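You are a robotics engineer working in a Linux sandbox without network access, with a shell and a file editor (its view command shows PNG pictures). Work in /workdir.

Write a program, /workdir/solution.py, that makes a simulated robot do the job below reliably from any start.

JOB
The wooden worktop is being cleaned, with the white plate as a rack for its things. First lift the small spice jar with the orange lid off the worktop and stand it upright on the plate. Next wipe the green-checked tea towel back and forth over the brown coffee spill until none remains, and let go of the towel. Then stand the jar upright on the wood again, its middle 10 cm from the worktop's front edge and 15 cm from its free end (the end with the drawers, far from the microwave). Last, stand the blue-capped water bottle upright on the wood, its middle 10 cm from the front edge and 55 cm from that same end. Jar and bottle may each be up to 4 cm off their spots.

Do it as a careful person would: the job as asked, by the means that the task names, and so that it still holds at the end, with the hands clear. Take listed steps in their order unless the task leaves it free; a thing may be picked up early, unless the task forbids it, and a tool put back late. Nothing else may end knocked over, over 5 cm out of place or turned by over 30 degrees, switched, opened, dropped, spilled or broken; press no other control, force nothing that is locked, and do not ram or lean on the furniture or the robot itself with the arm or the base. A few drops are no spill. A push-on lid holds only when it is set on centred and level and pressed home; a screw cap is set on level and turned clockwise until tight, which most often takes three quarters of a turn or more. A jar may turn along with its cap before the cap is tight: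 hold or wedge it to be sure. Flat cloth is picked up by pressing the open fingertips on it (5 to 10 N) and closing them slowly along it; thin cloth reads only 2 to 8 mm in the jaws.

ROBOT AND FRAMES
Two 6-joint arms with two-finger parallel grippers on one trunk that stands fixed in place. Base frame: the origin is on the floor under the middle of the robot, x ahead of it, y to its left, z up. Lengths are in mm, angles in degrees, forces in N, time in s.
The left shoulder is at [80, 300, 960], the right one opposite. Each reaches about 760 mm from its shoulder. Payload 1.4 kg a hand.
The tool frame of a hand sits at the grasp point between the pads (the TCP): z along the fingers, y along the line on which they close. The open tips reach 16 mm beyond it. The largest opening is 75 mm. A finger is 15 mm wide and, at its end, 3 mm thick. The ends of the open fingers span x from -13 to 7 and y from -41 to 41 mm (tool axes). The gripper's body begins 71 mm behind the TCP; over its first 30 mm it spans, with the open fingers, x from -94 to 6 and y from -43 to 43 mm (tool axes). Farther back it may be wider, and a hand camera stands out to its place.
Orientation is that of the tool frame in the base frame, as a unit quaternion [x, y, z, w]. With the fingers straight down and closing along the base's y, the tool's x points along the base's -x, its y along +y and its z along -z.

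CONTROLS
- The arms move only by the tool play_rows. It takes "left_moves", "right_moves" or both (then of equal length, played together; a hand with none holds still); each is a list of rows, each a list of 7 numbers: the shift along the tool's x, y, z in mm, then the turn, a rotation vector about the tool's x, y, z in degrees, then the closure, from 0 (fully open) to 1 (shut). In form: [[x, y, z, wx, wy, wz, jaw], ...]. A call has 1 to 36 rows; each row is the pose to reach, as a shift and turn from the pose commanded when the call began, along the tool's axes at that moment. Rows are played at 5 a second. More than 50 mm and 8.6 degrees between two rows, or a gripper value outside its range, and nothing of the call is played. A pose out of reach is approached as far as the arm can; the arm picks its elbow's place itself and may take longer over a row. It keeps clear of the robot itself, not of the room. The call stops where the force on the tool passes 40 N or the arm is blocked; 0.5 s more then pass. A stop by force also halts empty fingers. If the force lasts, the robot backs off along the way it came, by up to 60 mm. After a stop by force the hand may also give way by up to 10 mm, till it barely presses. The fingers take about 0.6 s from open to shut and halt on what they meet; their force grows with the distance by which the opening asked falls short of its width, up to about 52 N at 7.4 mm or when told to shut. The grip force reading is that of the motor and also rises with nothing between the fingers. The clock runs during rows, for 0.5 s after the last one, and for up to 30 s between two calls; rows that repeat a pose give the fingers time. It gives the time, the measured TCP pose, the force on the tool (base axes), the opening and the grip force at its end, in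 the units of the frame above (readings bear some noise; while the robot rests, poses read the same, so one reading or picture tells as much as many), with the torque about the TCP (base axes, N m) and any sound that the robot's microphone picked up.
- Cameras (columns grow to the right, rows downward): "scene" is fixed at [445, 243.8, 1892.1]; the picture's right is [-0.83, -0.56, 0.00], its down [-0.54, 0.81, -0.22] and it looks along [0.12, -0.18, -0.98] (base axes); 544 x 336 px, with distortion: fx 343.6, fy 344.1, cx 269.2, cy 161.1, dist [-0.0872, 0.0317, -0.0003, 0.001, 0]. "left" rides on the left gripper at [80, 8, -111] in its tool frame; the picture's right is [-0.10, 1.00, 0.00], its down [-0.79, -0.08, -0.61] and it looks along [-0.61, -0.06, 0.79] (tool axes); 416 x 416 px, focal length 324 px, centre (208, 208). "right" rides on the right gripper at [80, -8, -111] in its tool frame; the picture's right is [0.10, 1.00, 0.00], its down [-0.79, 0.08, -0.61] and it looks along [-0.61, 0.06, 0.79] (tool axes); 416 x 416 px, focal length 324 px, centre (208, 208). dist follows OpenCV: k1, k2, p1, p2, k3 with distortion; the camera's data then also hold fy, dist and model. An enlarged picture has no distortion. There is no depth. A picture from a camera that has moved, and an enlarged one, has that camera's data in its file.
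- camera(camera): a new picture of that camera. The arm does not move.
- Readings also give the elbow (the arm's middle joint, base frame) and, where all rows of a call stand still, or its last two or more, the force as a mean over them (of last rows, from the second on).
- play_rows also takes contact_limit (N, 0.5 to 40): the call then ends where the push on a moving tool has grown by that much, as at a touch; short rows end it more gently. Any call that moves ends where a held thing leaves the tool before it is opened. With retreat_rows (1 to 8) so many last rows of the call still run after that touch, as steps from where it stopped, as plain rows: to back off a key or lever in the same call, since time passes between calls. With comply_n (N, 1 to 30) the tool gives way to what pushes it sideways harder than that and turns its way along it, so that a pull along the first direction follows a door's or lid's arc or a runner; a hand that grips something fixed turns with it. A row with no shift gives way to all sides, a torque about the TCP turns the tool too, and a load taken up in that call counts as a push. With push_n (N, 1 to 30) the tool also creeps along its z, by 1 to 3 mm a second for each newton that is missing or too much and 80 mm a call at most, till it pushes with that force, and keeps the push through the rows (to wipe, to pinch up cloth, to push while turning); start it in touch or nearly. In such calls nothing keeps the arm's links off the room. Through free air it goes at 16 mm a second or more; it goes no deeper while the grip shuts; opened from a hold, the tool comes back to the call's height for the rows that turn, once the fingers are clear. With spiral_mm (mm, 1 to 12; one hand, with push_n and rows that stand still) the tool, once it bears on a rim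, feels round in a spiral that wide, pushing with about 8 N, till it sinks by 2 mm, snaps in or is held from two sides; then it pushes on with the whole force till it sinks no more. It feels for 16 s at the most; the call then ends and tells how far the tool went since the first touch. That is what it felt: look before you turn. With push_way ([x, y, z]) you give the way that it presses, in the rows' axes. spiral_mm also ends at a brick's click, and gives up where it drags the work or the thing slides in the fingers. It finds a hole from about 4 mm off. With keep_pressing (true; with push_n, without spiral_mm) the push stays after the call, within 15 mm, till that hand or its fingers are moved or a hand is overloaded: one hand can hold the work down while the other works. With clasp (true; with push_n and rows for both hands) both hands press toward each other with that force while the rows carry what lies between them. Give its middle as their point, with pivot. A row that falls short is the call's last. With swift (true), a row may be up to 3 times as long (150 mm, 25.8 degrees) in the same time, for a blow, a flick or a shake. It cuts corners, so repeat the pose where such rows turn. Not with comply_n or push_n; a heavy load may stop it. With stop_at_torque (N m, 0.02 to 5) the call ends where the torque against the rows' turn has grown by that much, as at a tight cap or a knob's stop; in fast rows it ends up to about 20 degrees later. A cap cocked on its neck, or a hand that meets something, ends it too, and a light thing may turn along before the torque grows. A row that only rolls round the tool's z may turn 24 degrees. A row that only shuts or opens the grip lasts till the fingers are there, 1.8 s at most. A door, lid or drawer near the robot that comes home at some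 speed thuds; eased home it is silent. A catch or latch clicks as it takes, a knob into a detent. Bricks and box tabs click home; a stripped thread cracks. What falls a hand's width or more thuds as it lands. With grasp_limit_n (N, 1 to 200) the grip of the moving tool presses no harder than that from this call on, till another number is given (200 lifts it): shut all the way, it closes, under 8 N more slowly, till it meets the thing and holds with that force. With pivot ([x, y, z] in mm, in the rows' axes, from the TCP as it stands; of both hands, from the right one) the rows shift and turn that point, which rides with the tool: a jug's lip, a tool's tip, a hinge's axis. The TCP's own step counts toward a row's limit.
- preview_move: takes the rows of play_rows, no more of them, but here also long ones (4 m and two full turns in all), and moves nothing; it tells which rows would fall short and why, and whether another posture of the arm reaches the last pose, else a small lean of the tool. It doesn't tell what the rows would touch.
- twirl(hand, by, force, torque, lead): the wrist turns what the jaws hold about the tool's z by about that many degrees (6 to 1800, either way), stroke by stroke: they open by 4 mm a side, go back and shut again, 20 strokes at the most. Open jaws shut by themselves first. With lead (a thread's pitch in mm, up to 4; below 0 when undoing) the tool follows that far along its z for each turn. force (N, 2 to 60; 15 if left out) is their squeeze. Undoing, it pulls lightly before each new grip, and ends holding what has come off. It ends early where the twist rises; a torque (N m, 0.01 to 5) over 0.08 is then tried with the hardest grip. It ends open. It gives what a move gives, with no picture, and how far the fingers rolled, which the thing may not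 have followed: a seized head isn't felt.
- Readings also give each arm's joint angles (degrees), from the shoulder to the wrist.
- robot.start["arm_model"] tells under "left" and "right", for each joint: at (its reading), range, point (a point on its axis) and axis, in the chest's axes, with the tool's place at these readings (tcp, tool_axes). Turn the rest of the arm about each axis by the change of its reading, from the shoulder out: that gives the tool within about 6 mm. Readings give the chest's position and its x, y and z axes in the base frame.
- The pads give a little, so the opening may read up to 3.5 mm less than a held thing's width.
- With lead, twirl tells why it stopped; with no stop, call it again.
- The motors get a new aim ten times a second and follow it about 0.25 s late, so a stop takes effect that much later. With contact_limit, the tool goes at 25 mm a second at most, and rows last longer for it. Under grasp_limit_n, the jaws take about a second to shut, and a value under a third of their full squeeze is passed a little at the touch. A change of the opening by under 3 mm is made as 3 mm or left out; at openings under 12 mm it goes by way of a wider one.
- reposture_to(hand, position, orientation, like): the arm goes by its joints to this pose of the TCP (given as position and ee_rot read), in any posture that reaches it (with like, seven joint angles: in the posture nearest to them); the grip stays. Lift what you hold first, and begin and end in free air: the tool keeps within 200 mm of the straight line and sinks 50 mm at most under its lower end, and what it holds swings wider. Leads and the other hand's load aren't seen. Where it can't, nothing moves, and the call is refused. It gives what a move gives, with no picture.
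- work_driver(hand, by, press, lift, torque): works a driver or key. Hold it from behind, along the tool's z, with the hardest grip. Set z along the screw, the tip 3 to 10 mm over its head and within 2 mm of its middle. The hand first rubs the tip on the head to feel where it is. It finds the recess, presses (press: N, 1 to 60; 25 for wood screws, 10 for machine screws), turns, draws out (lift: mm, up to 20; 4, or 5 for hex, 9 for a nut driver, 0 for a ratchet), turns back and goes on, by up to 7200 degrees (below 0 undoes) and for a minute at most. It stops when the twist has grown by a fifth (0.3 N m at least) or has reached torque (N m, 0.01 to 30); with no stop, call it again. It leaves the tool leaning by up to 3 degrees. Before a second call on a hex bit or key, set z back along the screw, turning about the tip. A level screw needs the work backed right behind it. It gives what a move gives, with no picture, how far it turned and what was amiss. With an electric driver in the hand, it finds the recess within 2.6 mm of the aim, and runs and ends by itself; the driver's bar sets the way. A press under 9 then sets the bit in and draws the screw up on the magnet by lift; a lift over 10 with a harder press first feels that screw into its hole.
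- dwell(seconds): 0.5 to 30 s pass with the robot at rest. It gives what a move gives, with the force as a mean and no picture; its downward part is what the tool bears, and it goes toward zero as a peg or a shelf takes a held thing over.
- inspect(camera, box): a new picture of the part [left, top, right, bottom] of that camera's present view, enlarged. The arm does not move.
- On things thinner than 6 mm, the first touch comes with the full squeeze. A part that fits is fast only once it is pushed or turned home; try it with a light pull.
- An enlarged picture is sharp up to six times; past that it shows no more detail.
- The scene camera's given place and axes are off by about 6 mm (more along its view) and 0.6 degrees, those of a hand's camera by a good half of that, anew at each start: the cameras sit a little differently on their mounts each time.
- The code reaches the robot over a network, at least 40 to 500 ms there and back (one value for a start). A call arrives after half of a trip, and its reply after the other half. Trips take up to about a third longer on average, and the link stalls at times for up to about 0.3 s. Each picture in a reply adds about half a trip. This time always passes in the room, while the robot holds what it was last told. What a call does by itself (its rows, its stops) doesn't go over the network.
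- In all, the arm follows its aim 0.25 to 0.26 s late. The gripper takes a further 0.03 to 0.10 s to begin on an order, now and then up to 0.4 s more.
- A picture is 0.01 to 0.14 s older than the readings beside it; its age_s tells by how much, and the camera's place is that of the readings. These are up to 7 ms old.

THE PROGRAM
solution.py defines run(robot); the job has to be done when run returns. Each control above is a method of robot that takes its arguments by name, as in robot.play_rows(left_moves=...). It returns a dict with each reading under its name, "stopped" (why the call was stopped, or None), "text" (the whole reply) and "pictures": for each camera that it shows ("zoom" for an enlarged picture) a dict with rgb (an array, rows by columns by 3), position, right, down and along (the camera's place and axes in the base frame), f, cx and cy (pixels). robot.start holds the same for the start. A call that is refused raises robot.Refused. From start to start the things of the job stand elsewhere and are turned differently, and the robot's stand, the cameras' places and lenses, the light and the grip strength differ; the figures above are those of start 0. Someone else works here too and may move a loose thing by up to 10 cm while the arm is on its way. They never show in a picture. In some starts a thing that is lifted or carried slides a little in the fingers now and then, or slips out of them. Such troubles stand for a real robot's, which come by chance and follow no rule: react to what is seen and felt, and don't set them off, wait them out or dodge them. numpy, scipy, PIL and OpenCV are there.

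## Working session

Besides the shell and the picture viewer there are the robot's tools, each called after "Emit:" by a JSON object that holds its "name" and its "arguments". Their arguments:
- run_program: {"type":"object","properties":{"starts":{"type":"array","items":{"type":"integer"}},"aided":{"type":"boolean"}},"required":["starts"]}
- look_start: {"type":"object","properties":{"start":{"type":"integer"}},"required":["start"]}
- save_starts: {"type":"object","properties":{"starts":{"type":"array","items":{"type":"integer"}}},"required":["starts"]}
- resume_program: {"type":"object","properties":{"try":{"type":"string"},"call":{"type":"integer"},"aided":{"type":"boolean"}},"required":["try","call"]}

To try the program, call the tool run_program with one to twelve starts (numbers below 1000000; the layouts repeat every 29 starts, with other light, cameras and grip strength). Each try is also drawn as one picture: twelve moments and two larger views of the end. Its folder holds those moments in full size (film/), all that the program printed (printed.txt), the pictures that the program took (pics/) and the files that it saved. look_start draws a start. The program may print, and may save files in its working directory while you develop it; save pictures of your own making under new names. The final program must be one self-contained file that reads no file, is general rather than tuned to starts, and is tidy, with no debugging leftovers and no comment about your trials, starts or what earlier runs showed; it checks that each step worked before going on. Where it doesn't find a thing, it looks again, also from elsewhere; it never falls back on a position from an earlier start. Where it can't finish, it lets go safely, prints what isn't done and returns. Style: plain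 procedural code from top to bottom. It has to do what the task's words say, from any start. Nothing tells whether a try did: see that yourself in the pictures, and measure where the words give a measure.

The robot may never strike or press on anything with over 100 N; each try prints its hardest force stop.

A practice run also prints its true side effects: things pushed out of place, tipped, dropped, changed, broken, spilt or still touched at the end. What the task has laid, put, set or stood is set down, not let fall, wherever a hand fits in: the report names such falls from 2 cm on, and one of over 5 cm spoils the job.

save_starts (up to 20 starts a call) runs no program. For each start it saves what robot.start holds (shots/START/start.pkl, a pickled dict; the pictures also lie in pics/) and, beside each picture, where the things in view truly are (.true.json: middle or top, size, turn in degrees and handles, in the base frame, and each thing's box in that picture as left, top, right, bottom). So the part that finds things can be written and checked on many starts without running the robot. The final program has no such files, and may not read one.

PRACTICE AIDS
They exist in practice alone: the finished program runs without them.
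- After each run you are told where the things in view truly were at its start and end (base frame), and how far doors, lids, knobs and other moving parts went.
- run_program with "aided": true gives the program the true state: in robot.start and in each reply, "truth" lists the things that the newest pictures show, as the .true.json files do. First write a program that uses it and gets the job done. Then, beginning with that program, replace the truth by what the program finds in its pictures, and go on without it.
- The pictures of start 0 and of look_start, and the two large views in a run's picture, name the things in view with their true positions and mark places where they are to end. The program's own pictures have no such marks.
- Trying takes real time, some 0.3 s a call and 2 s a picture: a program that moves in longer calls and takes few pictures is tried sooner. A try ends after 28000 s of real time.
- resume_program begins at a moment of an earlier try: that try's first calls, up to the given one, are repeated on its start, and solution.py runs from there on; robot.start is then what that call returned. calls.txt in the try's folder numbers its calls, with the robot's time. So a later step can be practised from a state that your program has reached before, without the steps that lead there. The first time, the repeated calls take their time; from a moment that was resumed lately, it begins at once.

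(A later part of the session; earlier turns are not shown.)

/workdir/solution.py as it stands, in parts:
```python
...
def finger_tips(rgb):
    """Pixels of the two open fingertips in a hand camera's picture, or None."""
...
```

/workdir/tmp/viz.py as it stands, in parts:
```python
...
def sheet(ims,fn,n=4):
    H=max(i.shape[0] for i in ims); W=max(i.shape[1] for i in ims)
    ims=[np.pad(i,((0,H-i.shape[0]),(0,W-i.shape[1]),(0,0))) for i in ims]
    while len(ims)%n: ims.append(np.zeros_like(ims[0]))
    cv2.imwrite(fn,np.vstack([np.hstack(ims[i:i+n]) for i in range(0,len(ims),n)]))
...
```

View /workdir/tmp/v.png

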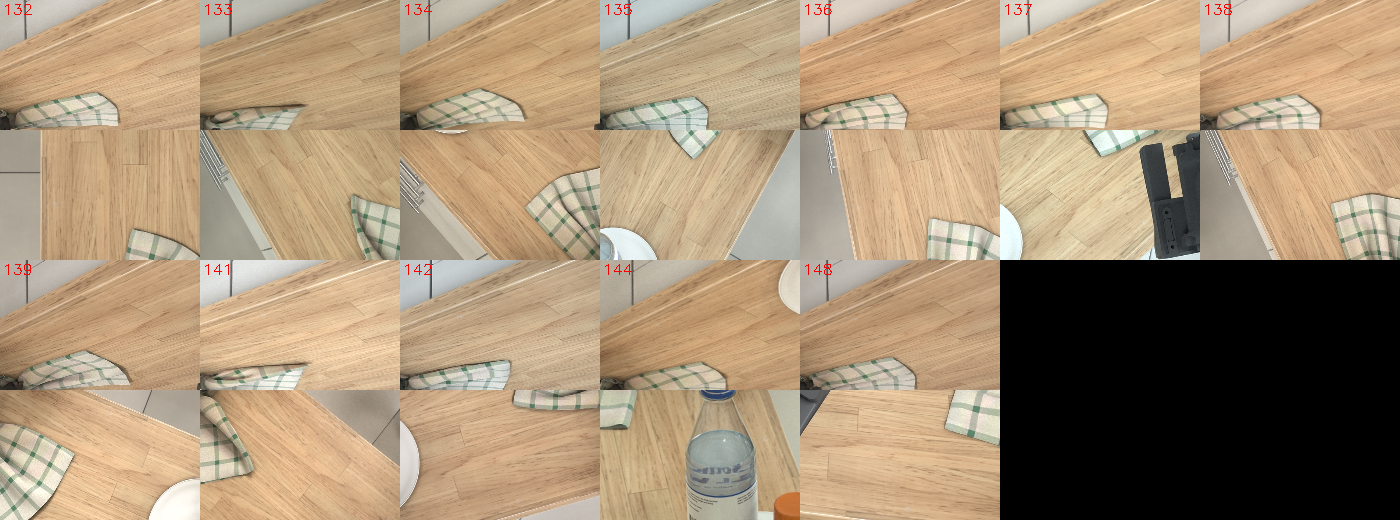

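```bash
cd /workdir && ls runs/027_start134/pics | head -8; cat tmp/pics.py; python3 - <<'E'
import glob,cv2,numpy as np,sys
sys.path.insert(0,'tmp')
from viz import sheet
ims=[]
for d in sorted(glob.glob('runs/027_*')):
    fs=sorted(glob.glob(d+'/pics/*.png'))
    k=[i for i,f in enumerate(fs) if 'zoom' in f][0]
    sc=[f for f in fs[k:] if 'scene' in f][0]
    im=cv2.resize(cv2.imread(sc),(466,288)); cv2.putText(im,d.split('start')[-1],(2,16),0,.6,(0,0,255),2); ims.append(im)
sheet(ims,'tmp/w.png',3)
E
```

```text
000_left.json
000_left.png
000_right.json
000_right.png
000_scene.json
000_scene.png
001_scene.json
001_scene.png
import sys,cv2,json,numpy as np
sys.path.insert(0,'/workdir/tmp')
from viz import sheet
ims=[]
for a in sys.argv[2:]:
    d,ns=a.split(':')
    import glob
    for n in ns.split(','):
        f=glob.glob(f'runs/{d}/pics/{int(n):03d}_*.png')[0]
        im=cv2.imread(f); j=json.load(open(f[:-4]+'.json'))
        im=cv2.resize(im,(360,int(360*im.shape[0]/im.shape[1])))
        im=np.vstack([im,np.zeros((360-im.shape[0],360,3),np.uint8)])
        cv2.putText(im,d[-3:]+' '+f.split('/')[-1][:-4]+' '+str([int(x) for x in j['position']]),(2,14),0,.45,(0,0,255),1); ims.append(im)
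sheet(ims,'tmp/v.png',int(sys.argv[1]))
```

View /workdir/tmp/w.png

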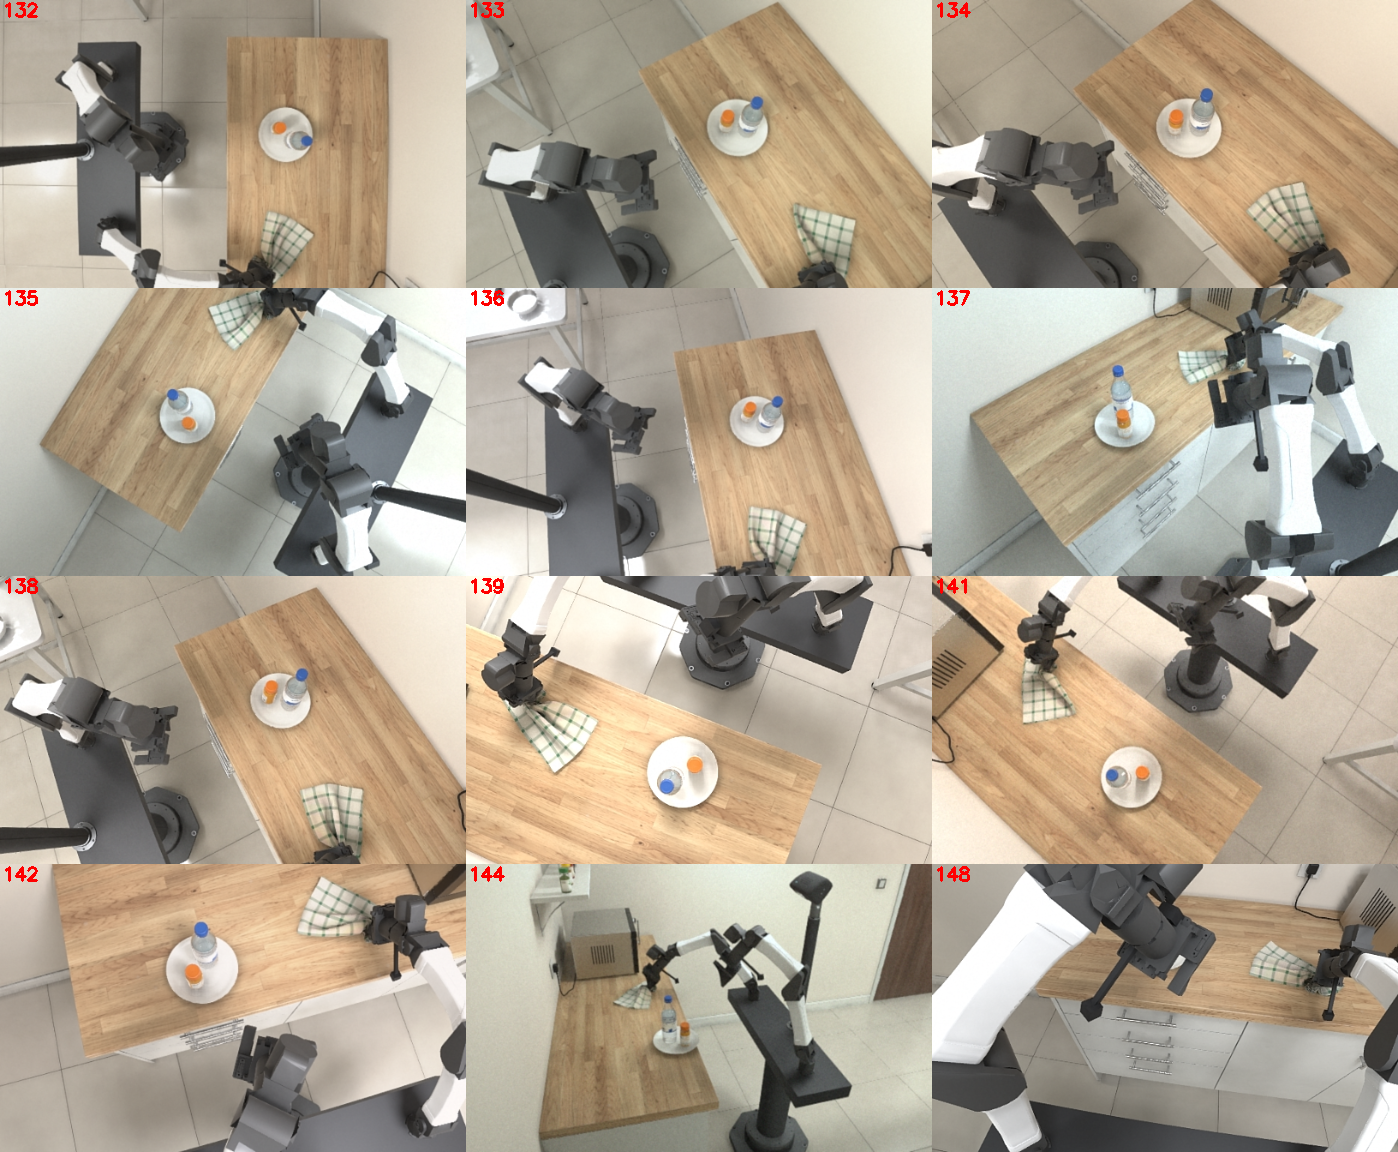

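View /workdir/runs/027_start134/film.png

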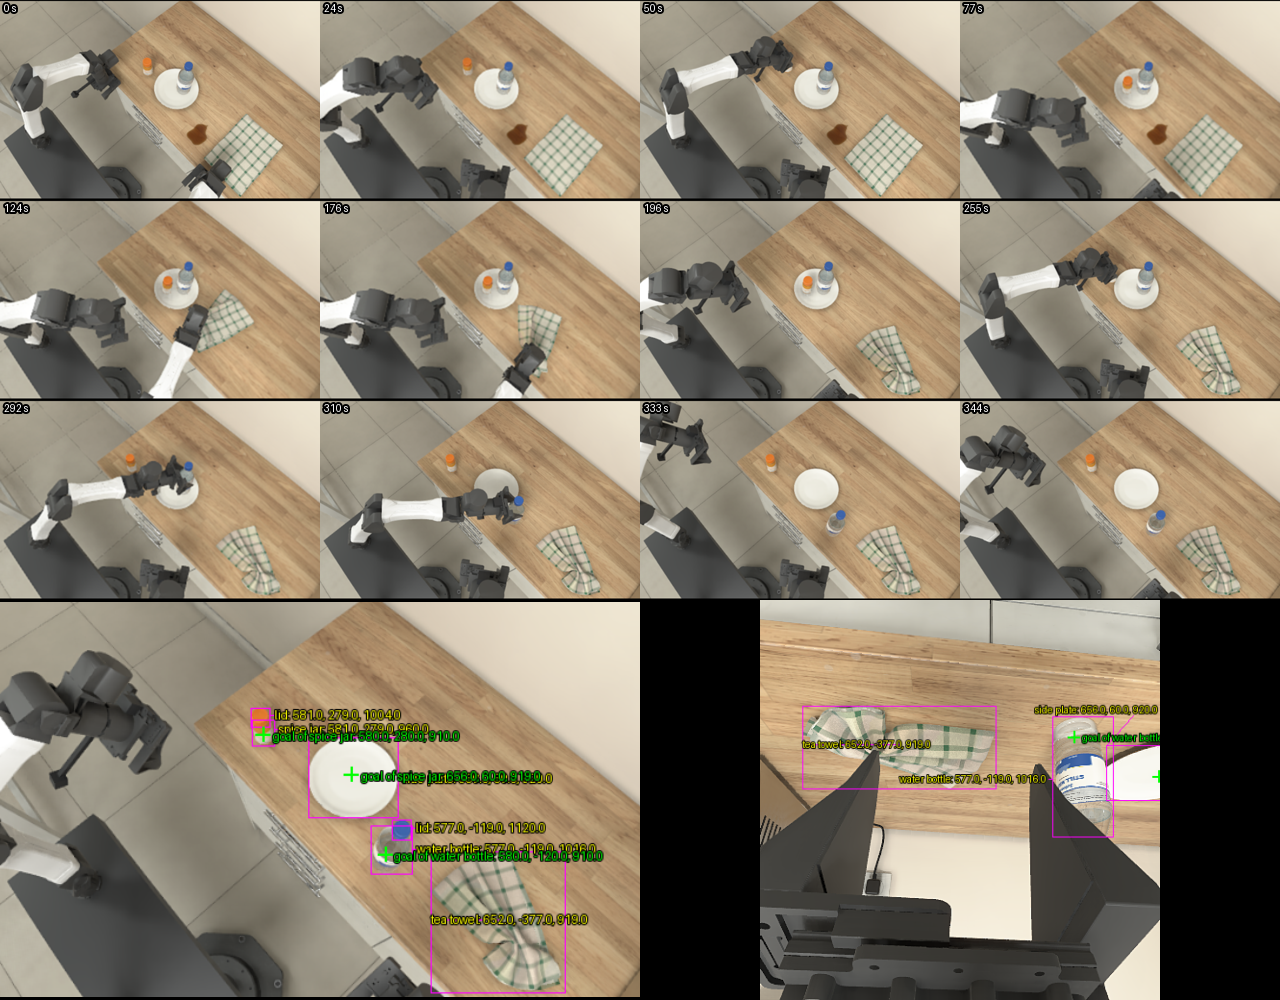

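```bash
cd /workdir && python3 - <<'E'
import glob,cv2,numpy as np,sys,json
sys.path.insert(0,'tmp')
from viz import sheet
for s,out in (('134','tmp/v.png'),('148','tmp/w.png')):
    d=f'runs/027_start{s}'
    fs=[f for f in sorted(glob.glob(d+'/pics/*.png')) if 'left' in f or 'right' in f][9:]
    ims=[]
    for f in fs:
        im=cv2.resize(cv2.imread(f),(170,170)); cv2.putText(im,f.split('/')[-1][:-4],(2,12),0,.42,(0,0,255),1); ims.append(im)
    print(s,len(ims)); sheet(ims,out,10)
E
for d in runs/027_*; do echo -n "$d "; grep -c camera $d/calls.txt; done
```

```text
134 57
148 56
runs/027_start132 81
runs/027_start133 81
runs/027_start134 92
runs/027_start135 81
runs/027_start136 83
runs/027_start137 81
runs/027_start138 81
runs/027_start139 81
runs/027_start141 82
runs/027_start142 81
runs/027_start144 79
runs/027_start148 90
```

View /workdir/tmp/v.png

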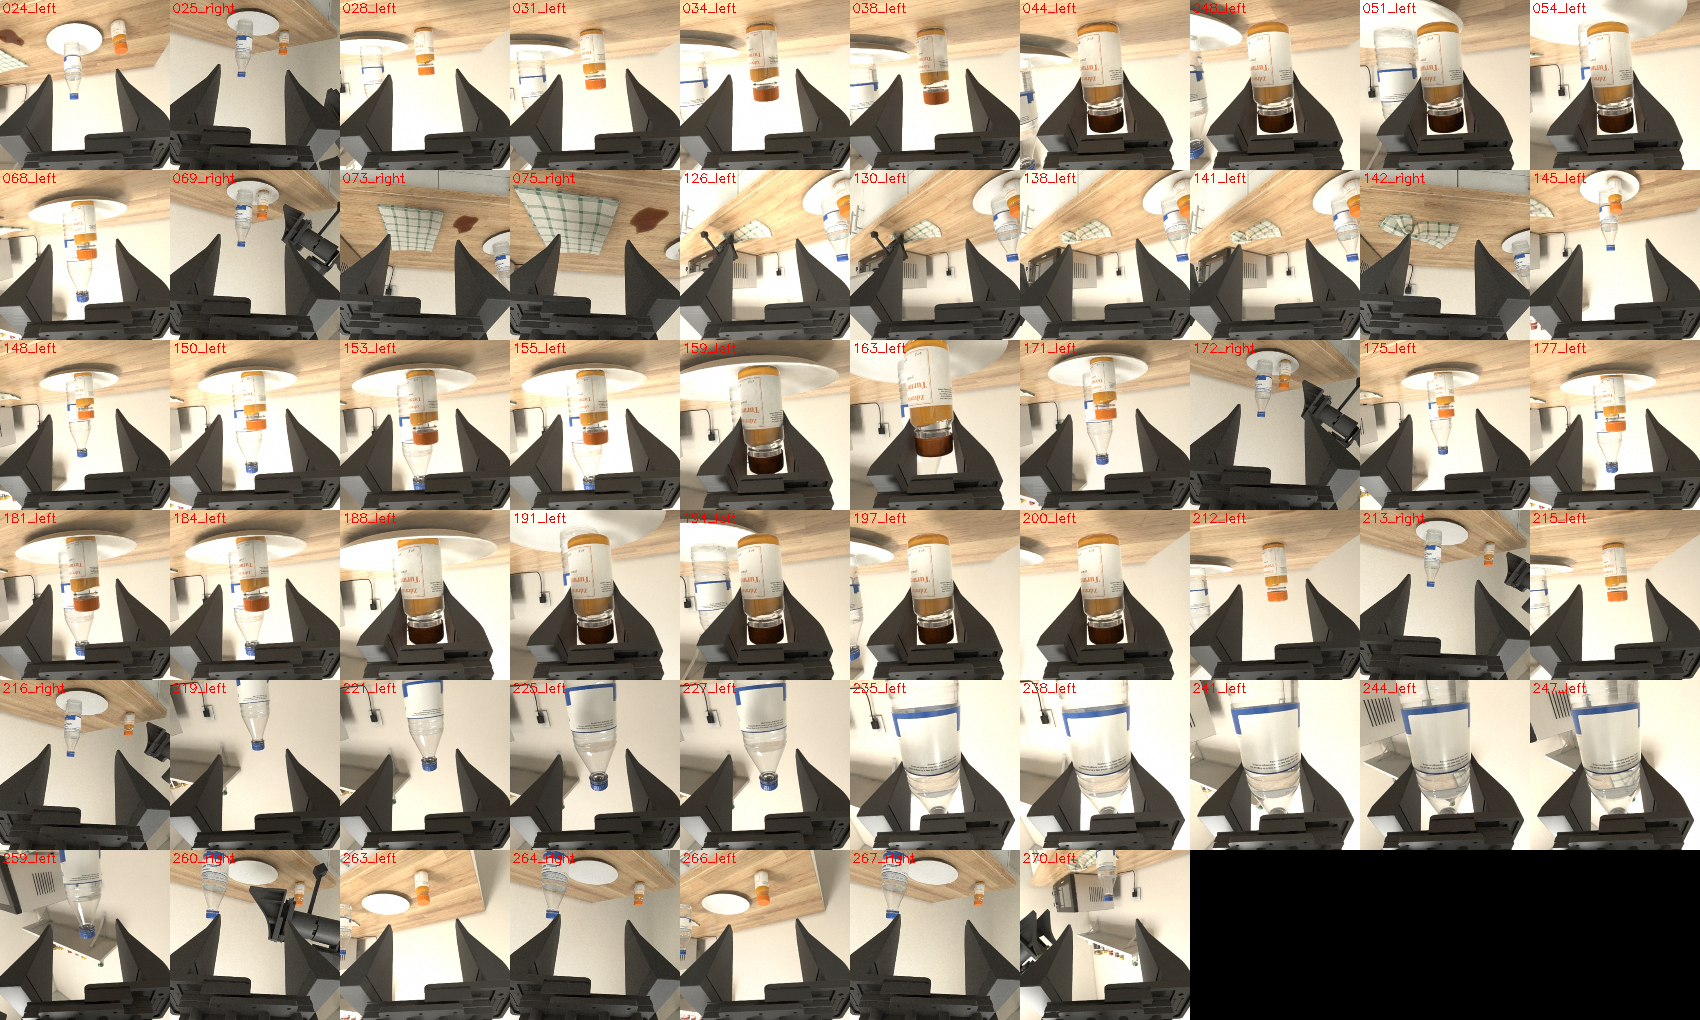

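View /workdir/tmp/w.png

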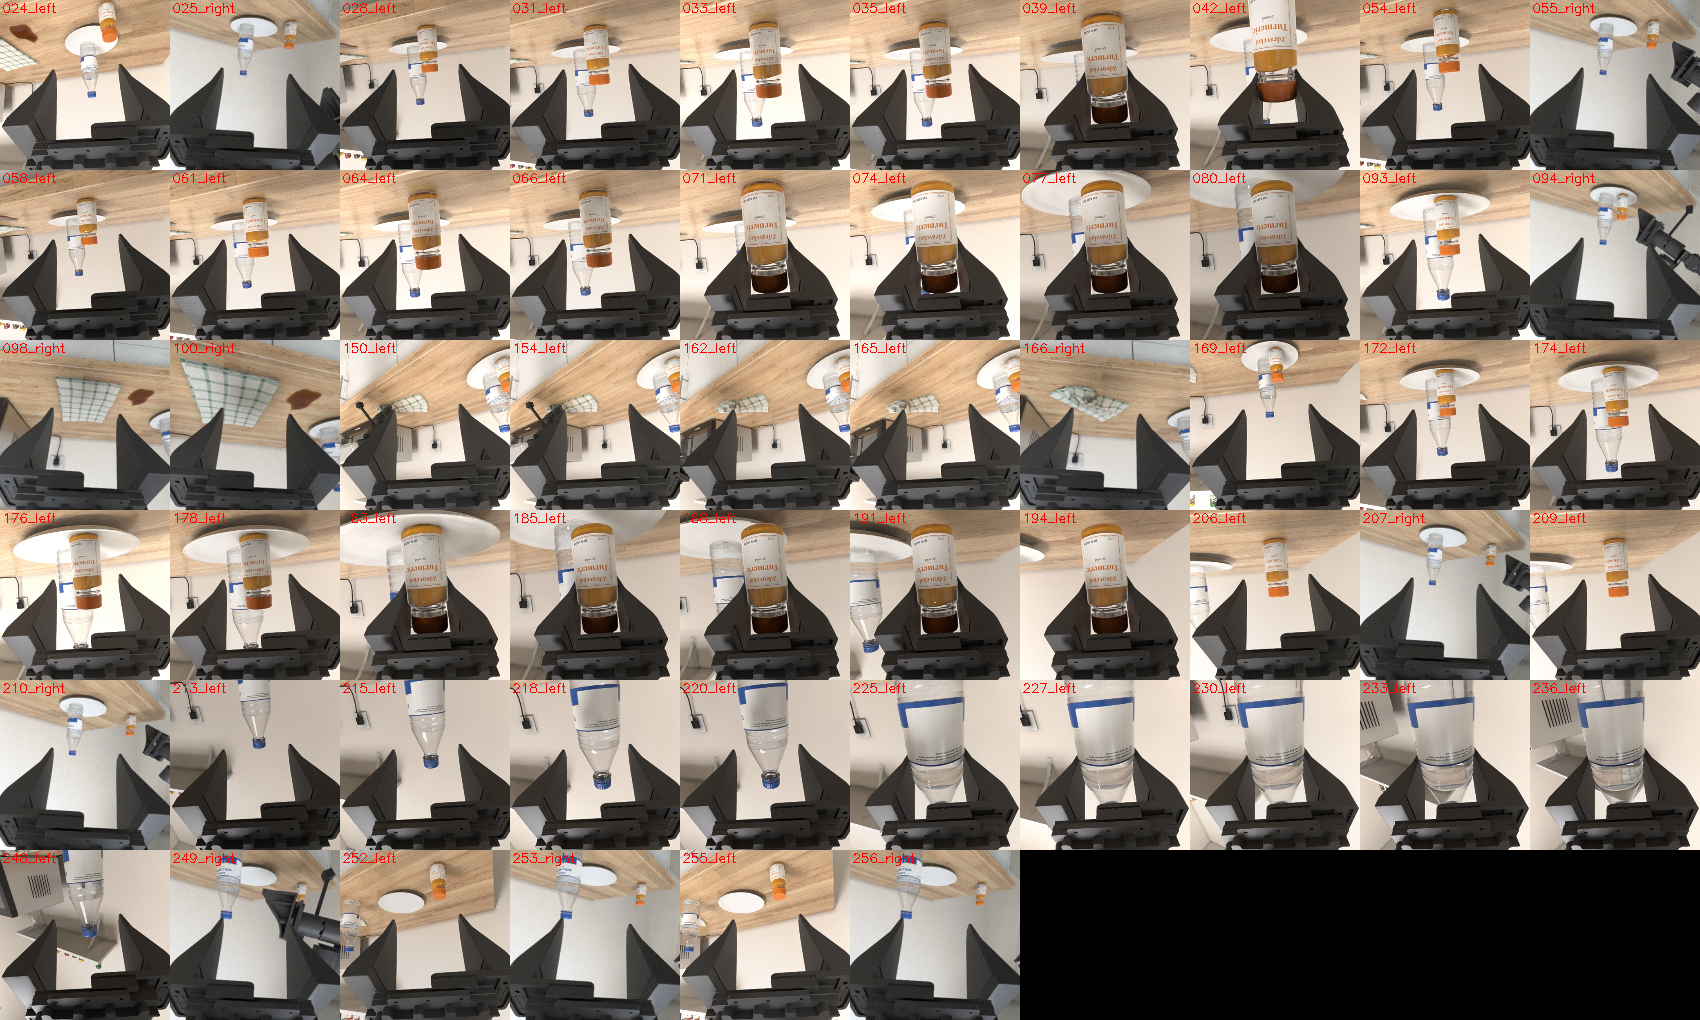

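```bash
cd /workdir && cmp solution.py runs/027_start148/solution.py && echo same; grep -nE "open\(|pickle|truth|imwrite|import " solution.py; python3 - <<'E'
import glob,cv2,numpy as np,sys,json
sys.path.insert(0,'tmp')
from viz import sheet
rows=[]
for d in sorted(glob.glob('runs/027_*')):
    s=d.split('start')[-1]
    if s in('134','148'): continue
    fs=[f for f in sorted(glob.glob(d+'/pics/*.png')) if 'left' in f or 'right' in f][9:]
    import solution as S
    held=[f for f in fs if S.finger_tips(cv2.imread(f)[...,::-1].astype(np.float32)) is None or np.ptp(S.finger_tips(cv2.imread(f)[...,::-1].astype(np.float32))[:,0])<165]
    ims=[]
    for f in held[:22]:
        im=cv2.resize(cv2.imread(f)[:,100:316],(80,154)); cv2.putText(im,s+' '+f.split('/')[-1][:3],(1,150),0,.42,(0,255,255),1); ims.append(im)
    print(s,len(held))
    rows.append(np.hstack(ims+[np.zeros((154,80,3),np.uint8)]*(22-len(ims))))
cv2.imwrite('tmp/v.png',np.vstack(rows))
E
```

```text
same
7:import cv2
8:import numpy as np
9:from scipy import ndimage
10:from scipy.optimize import least_squares, lsq_linear
11:from scipy.spatial.transform import Rotation
132 21
133 19
135 19
136 17
137 19
138 17
139 18
141 20
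142 19
144 20
```

View /workdir/tmp/v.png

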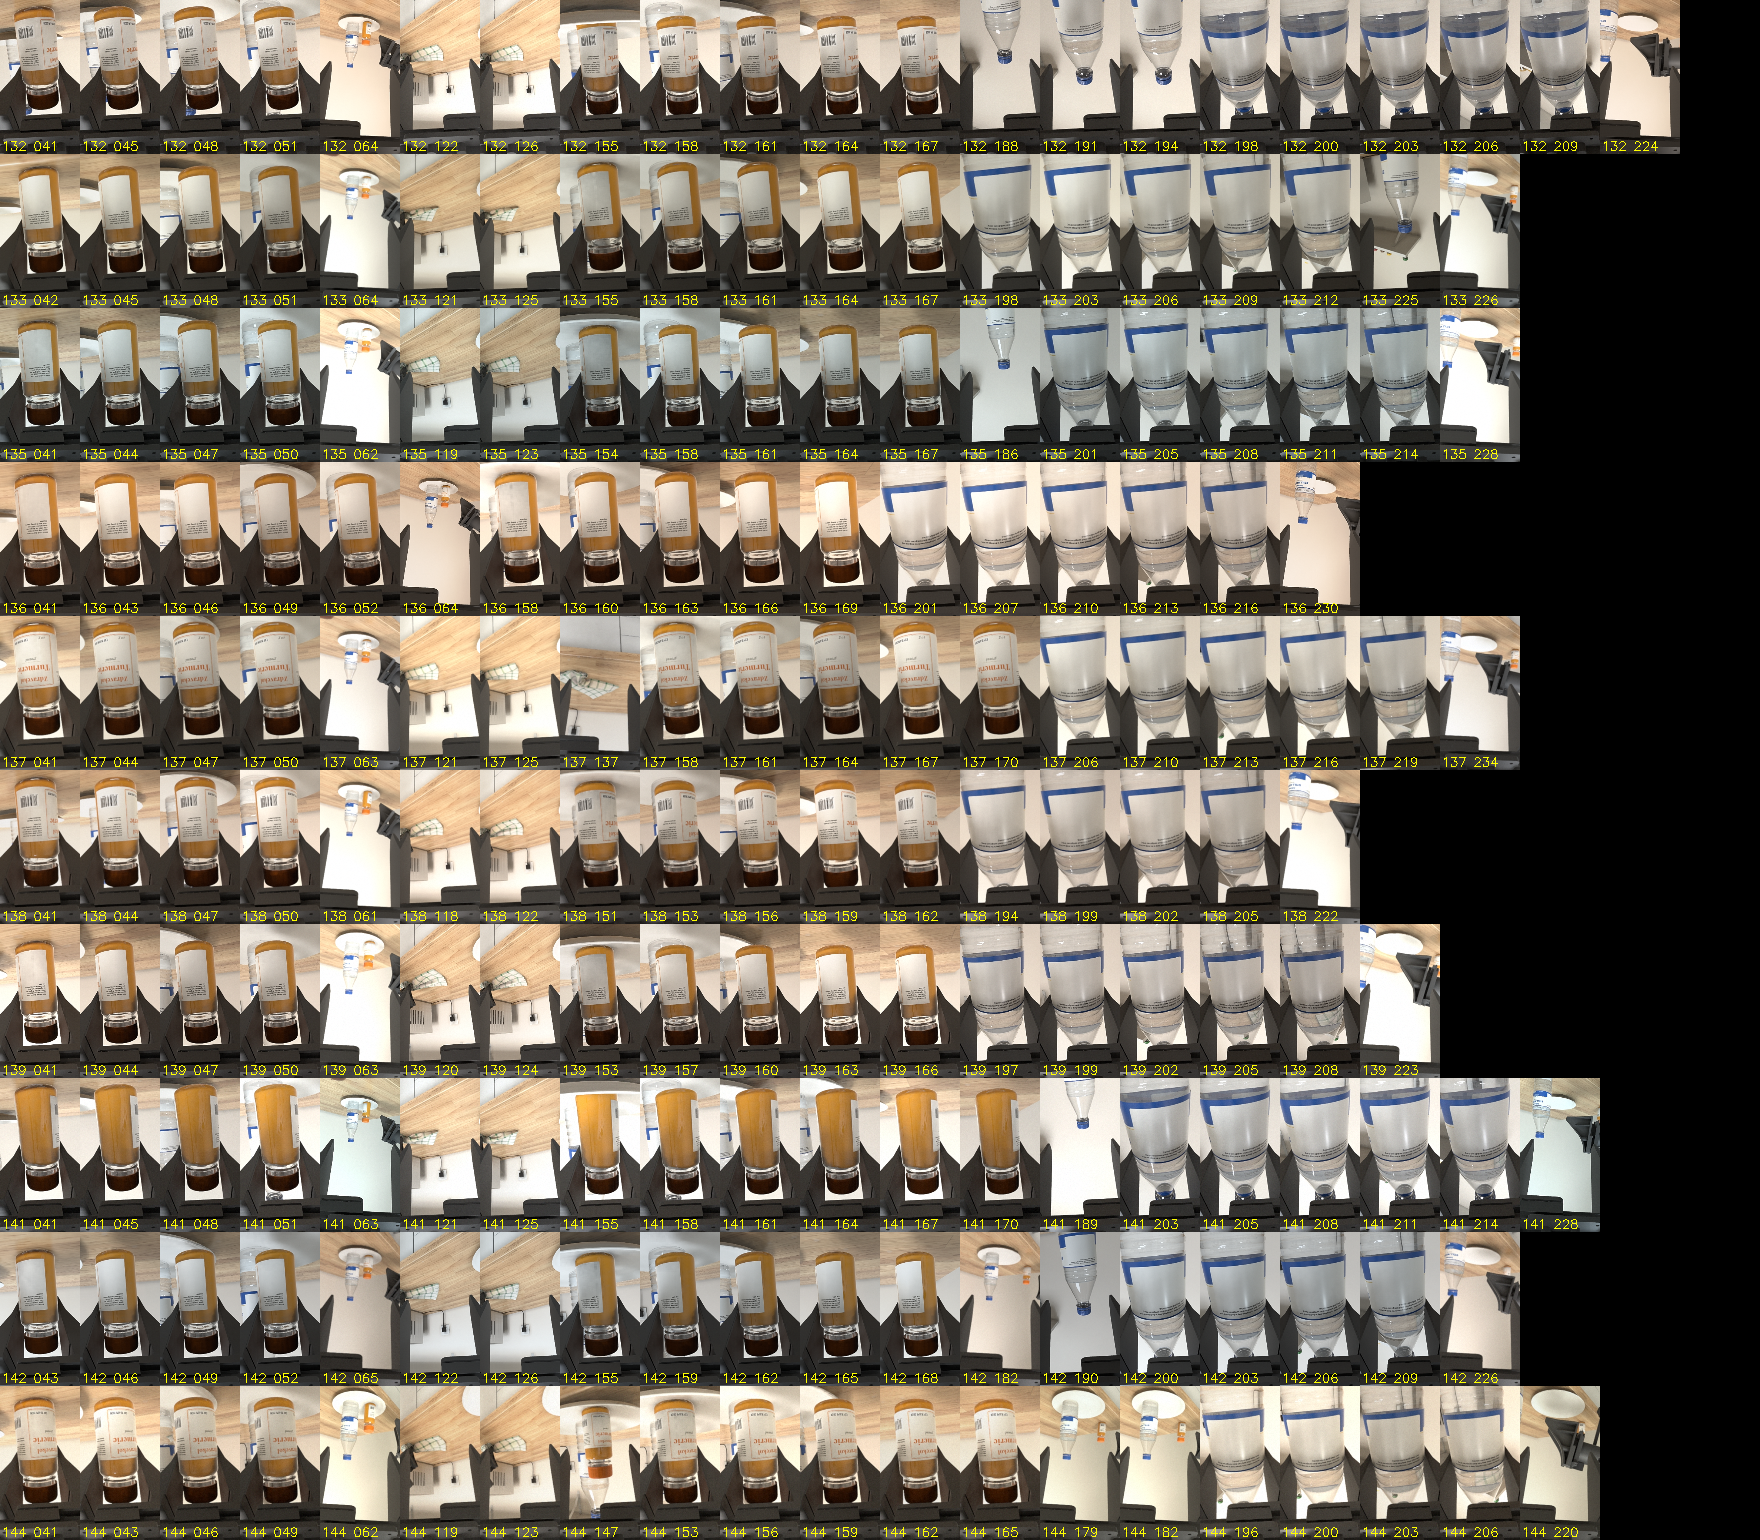

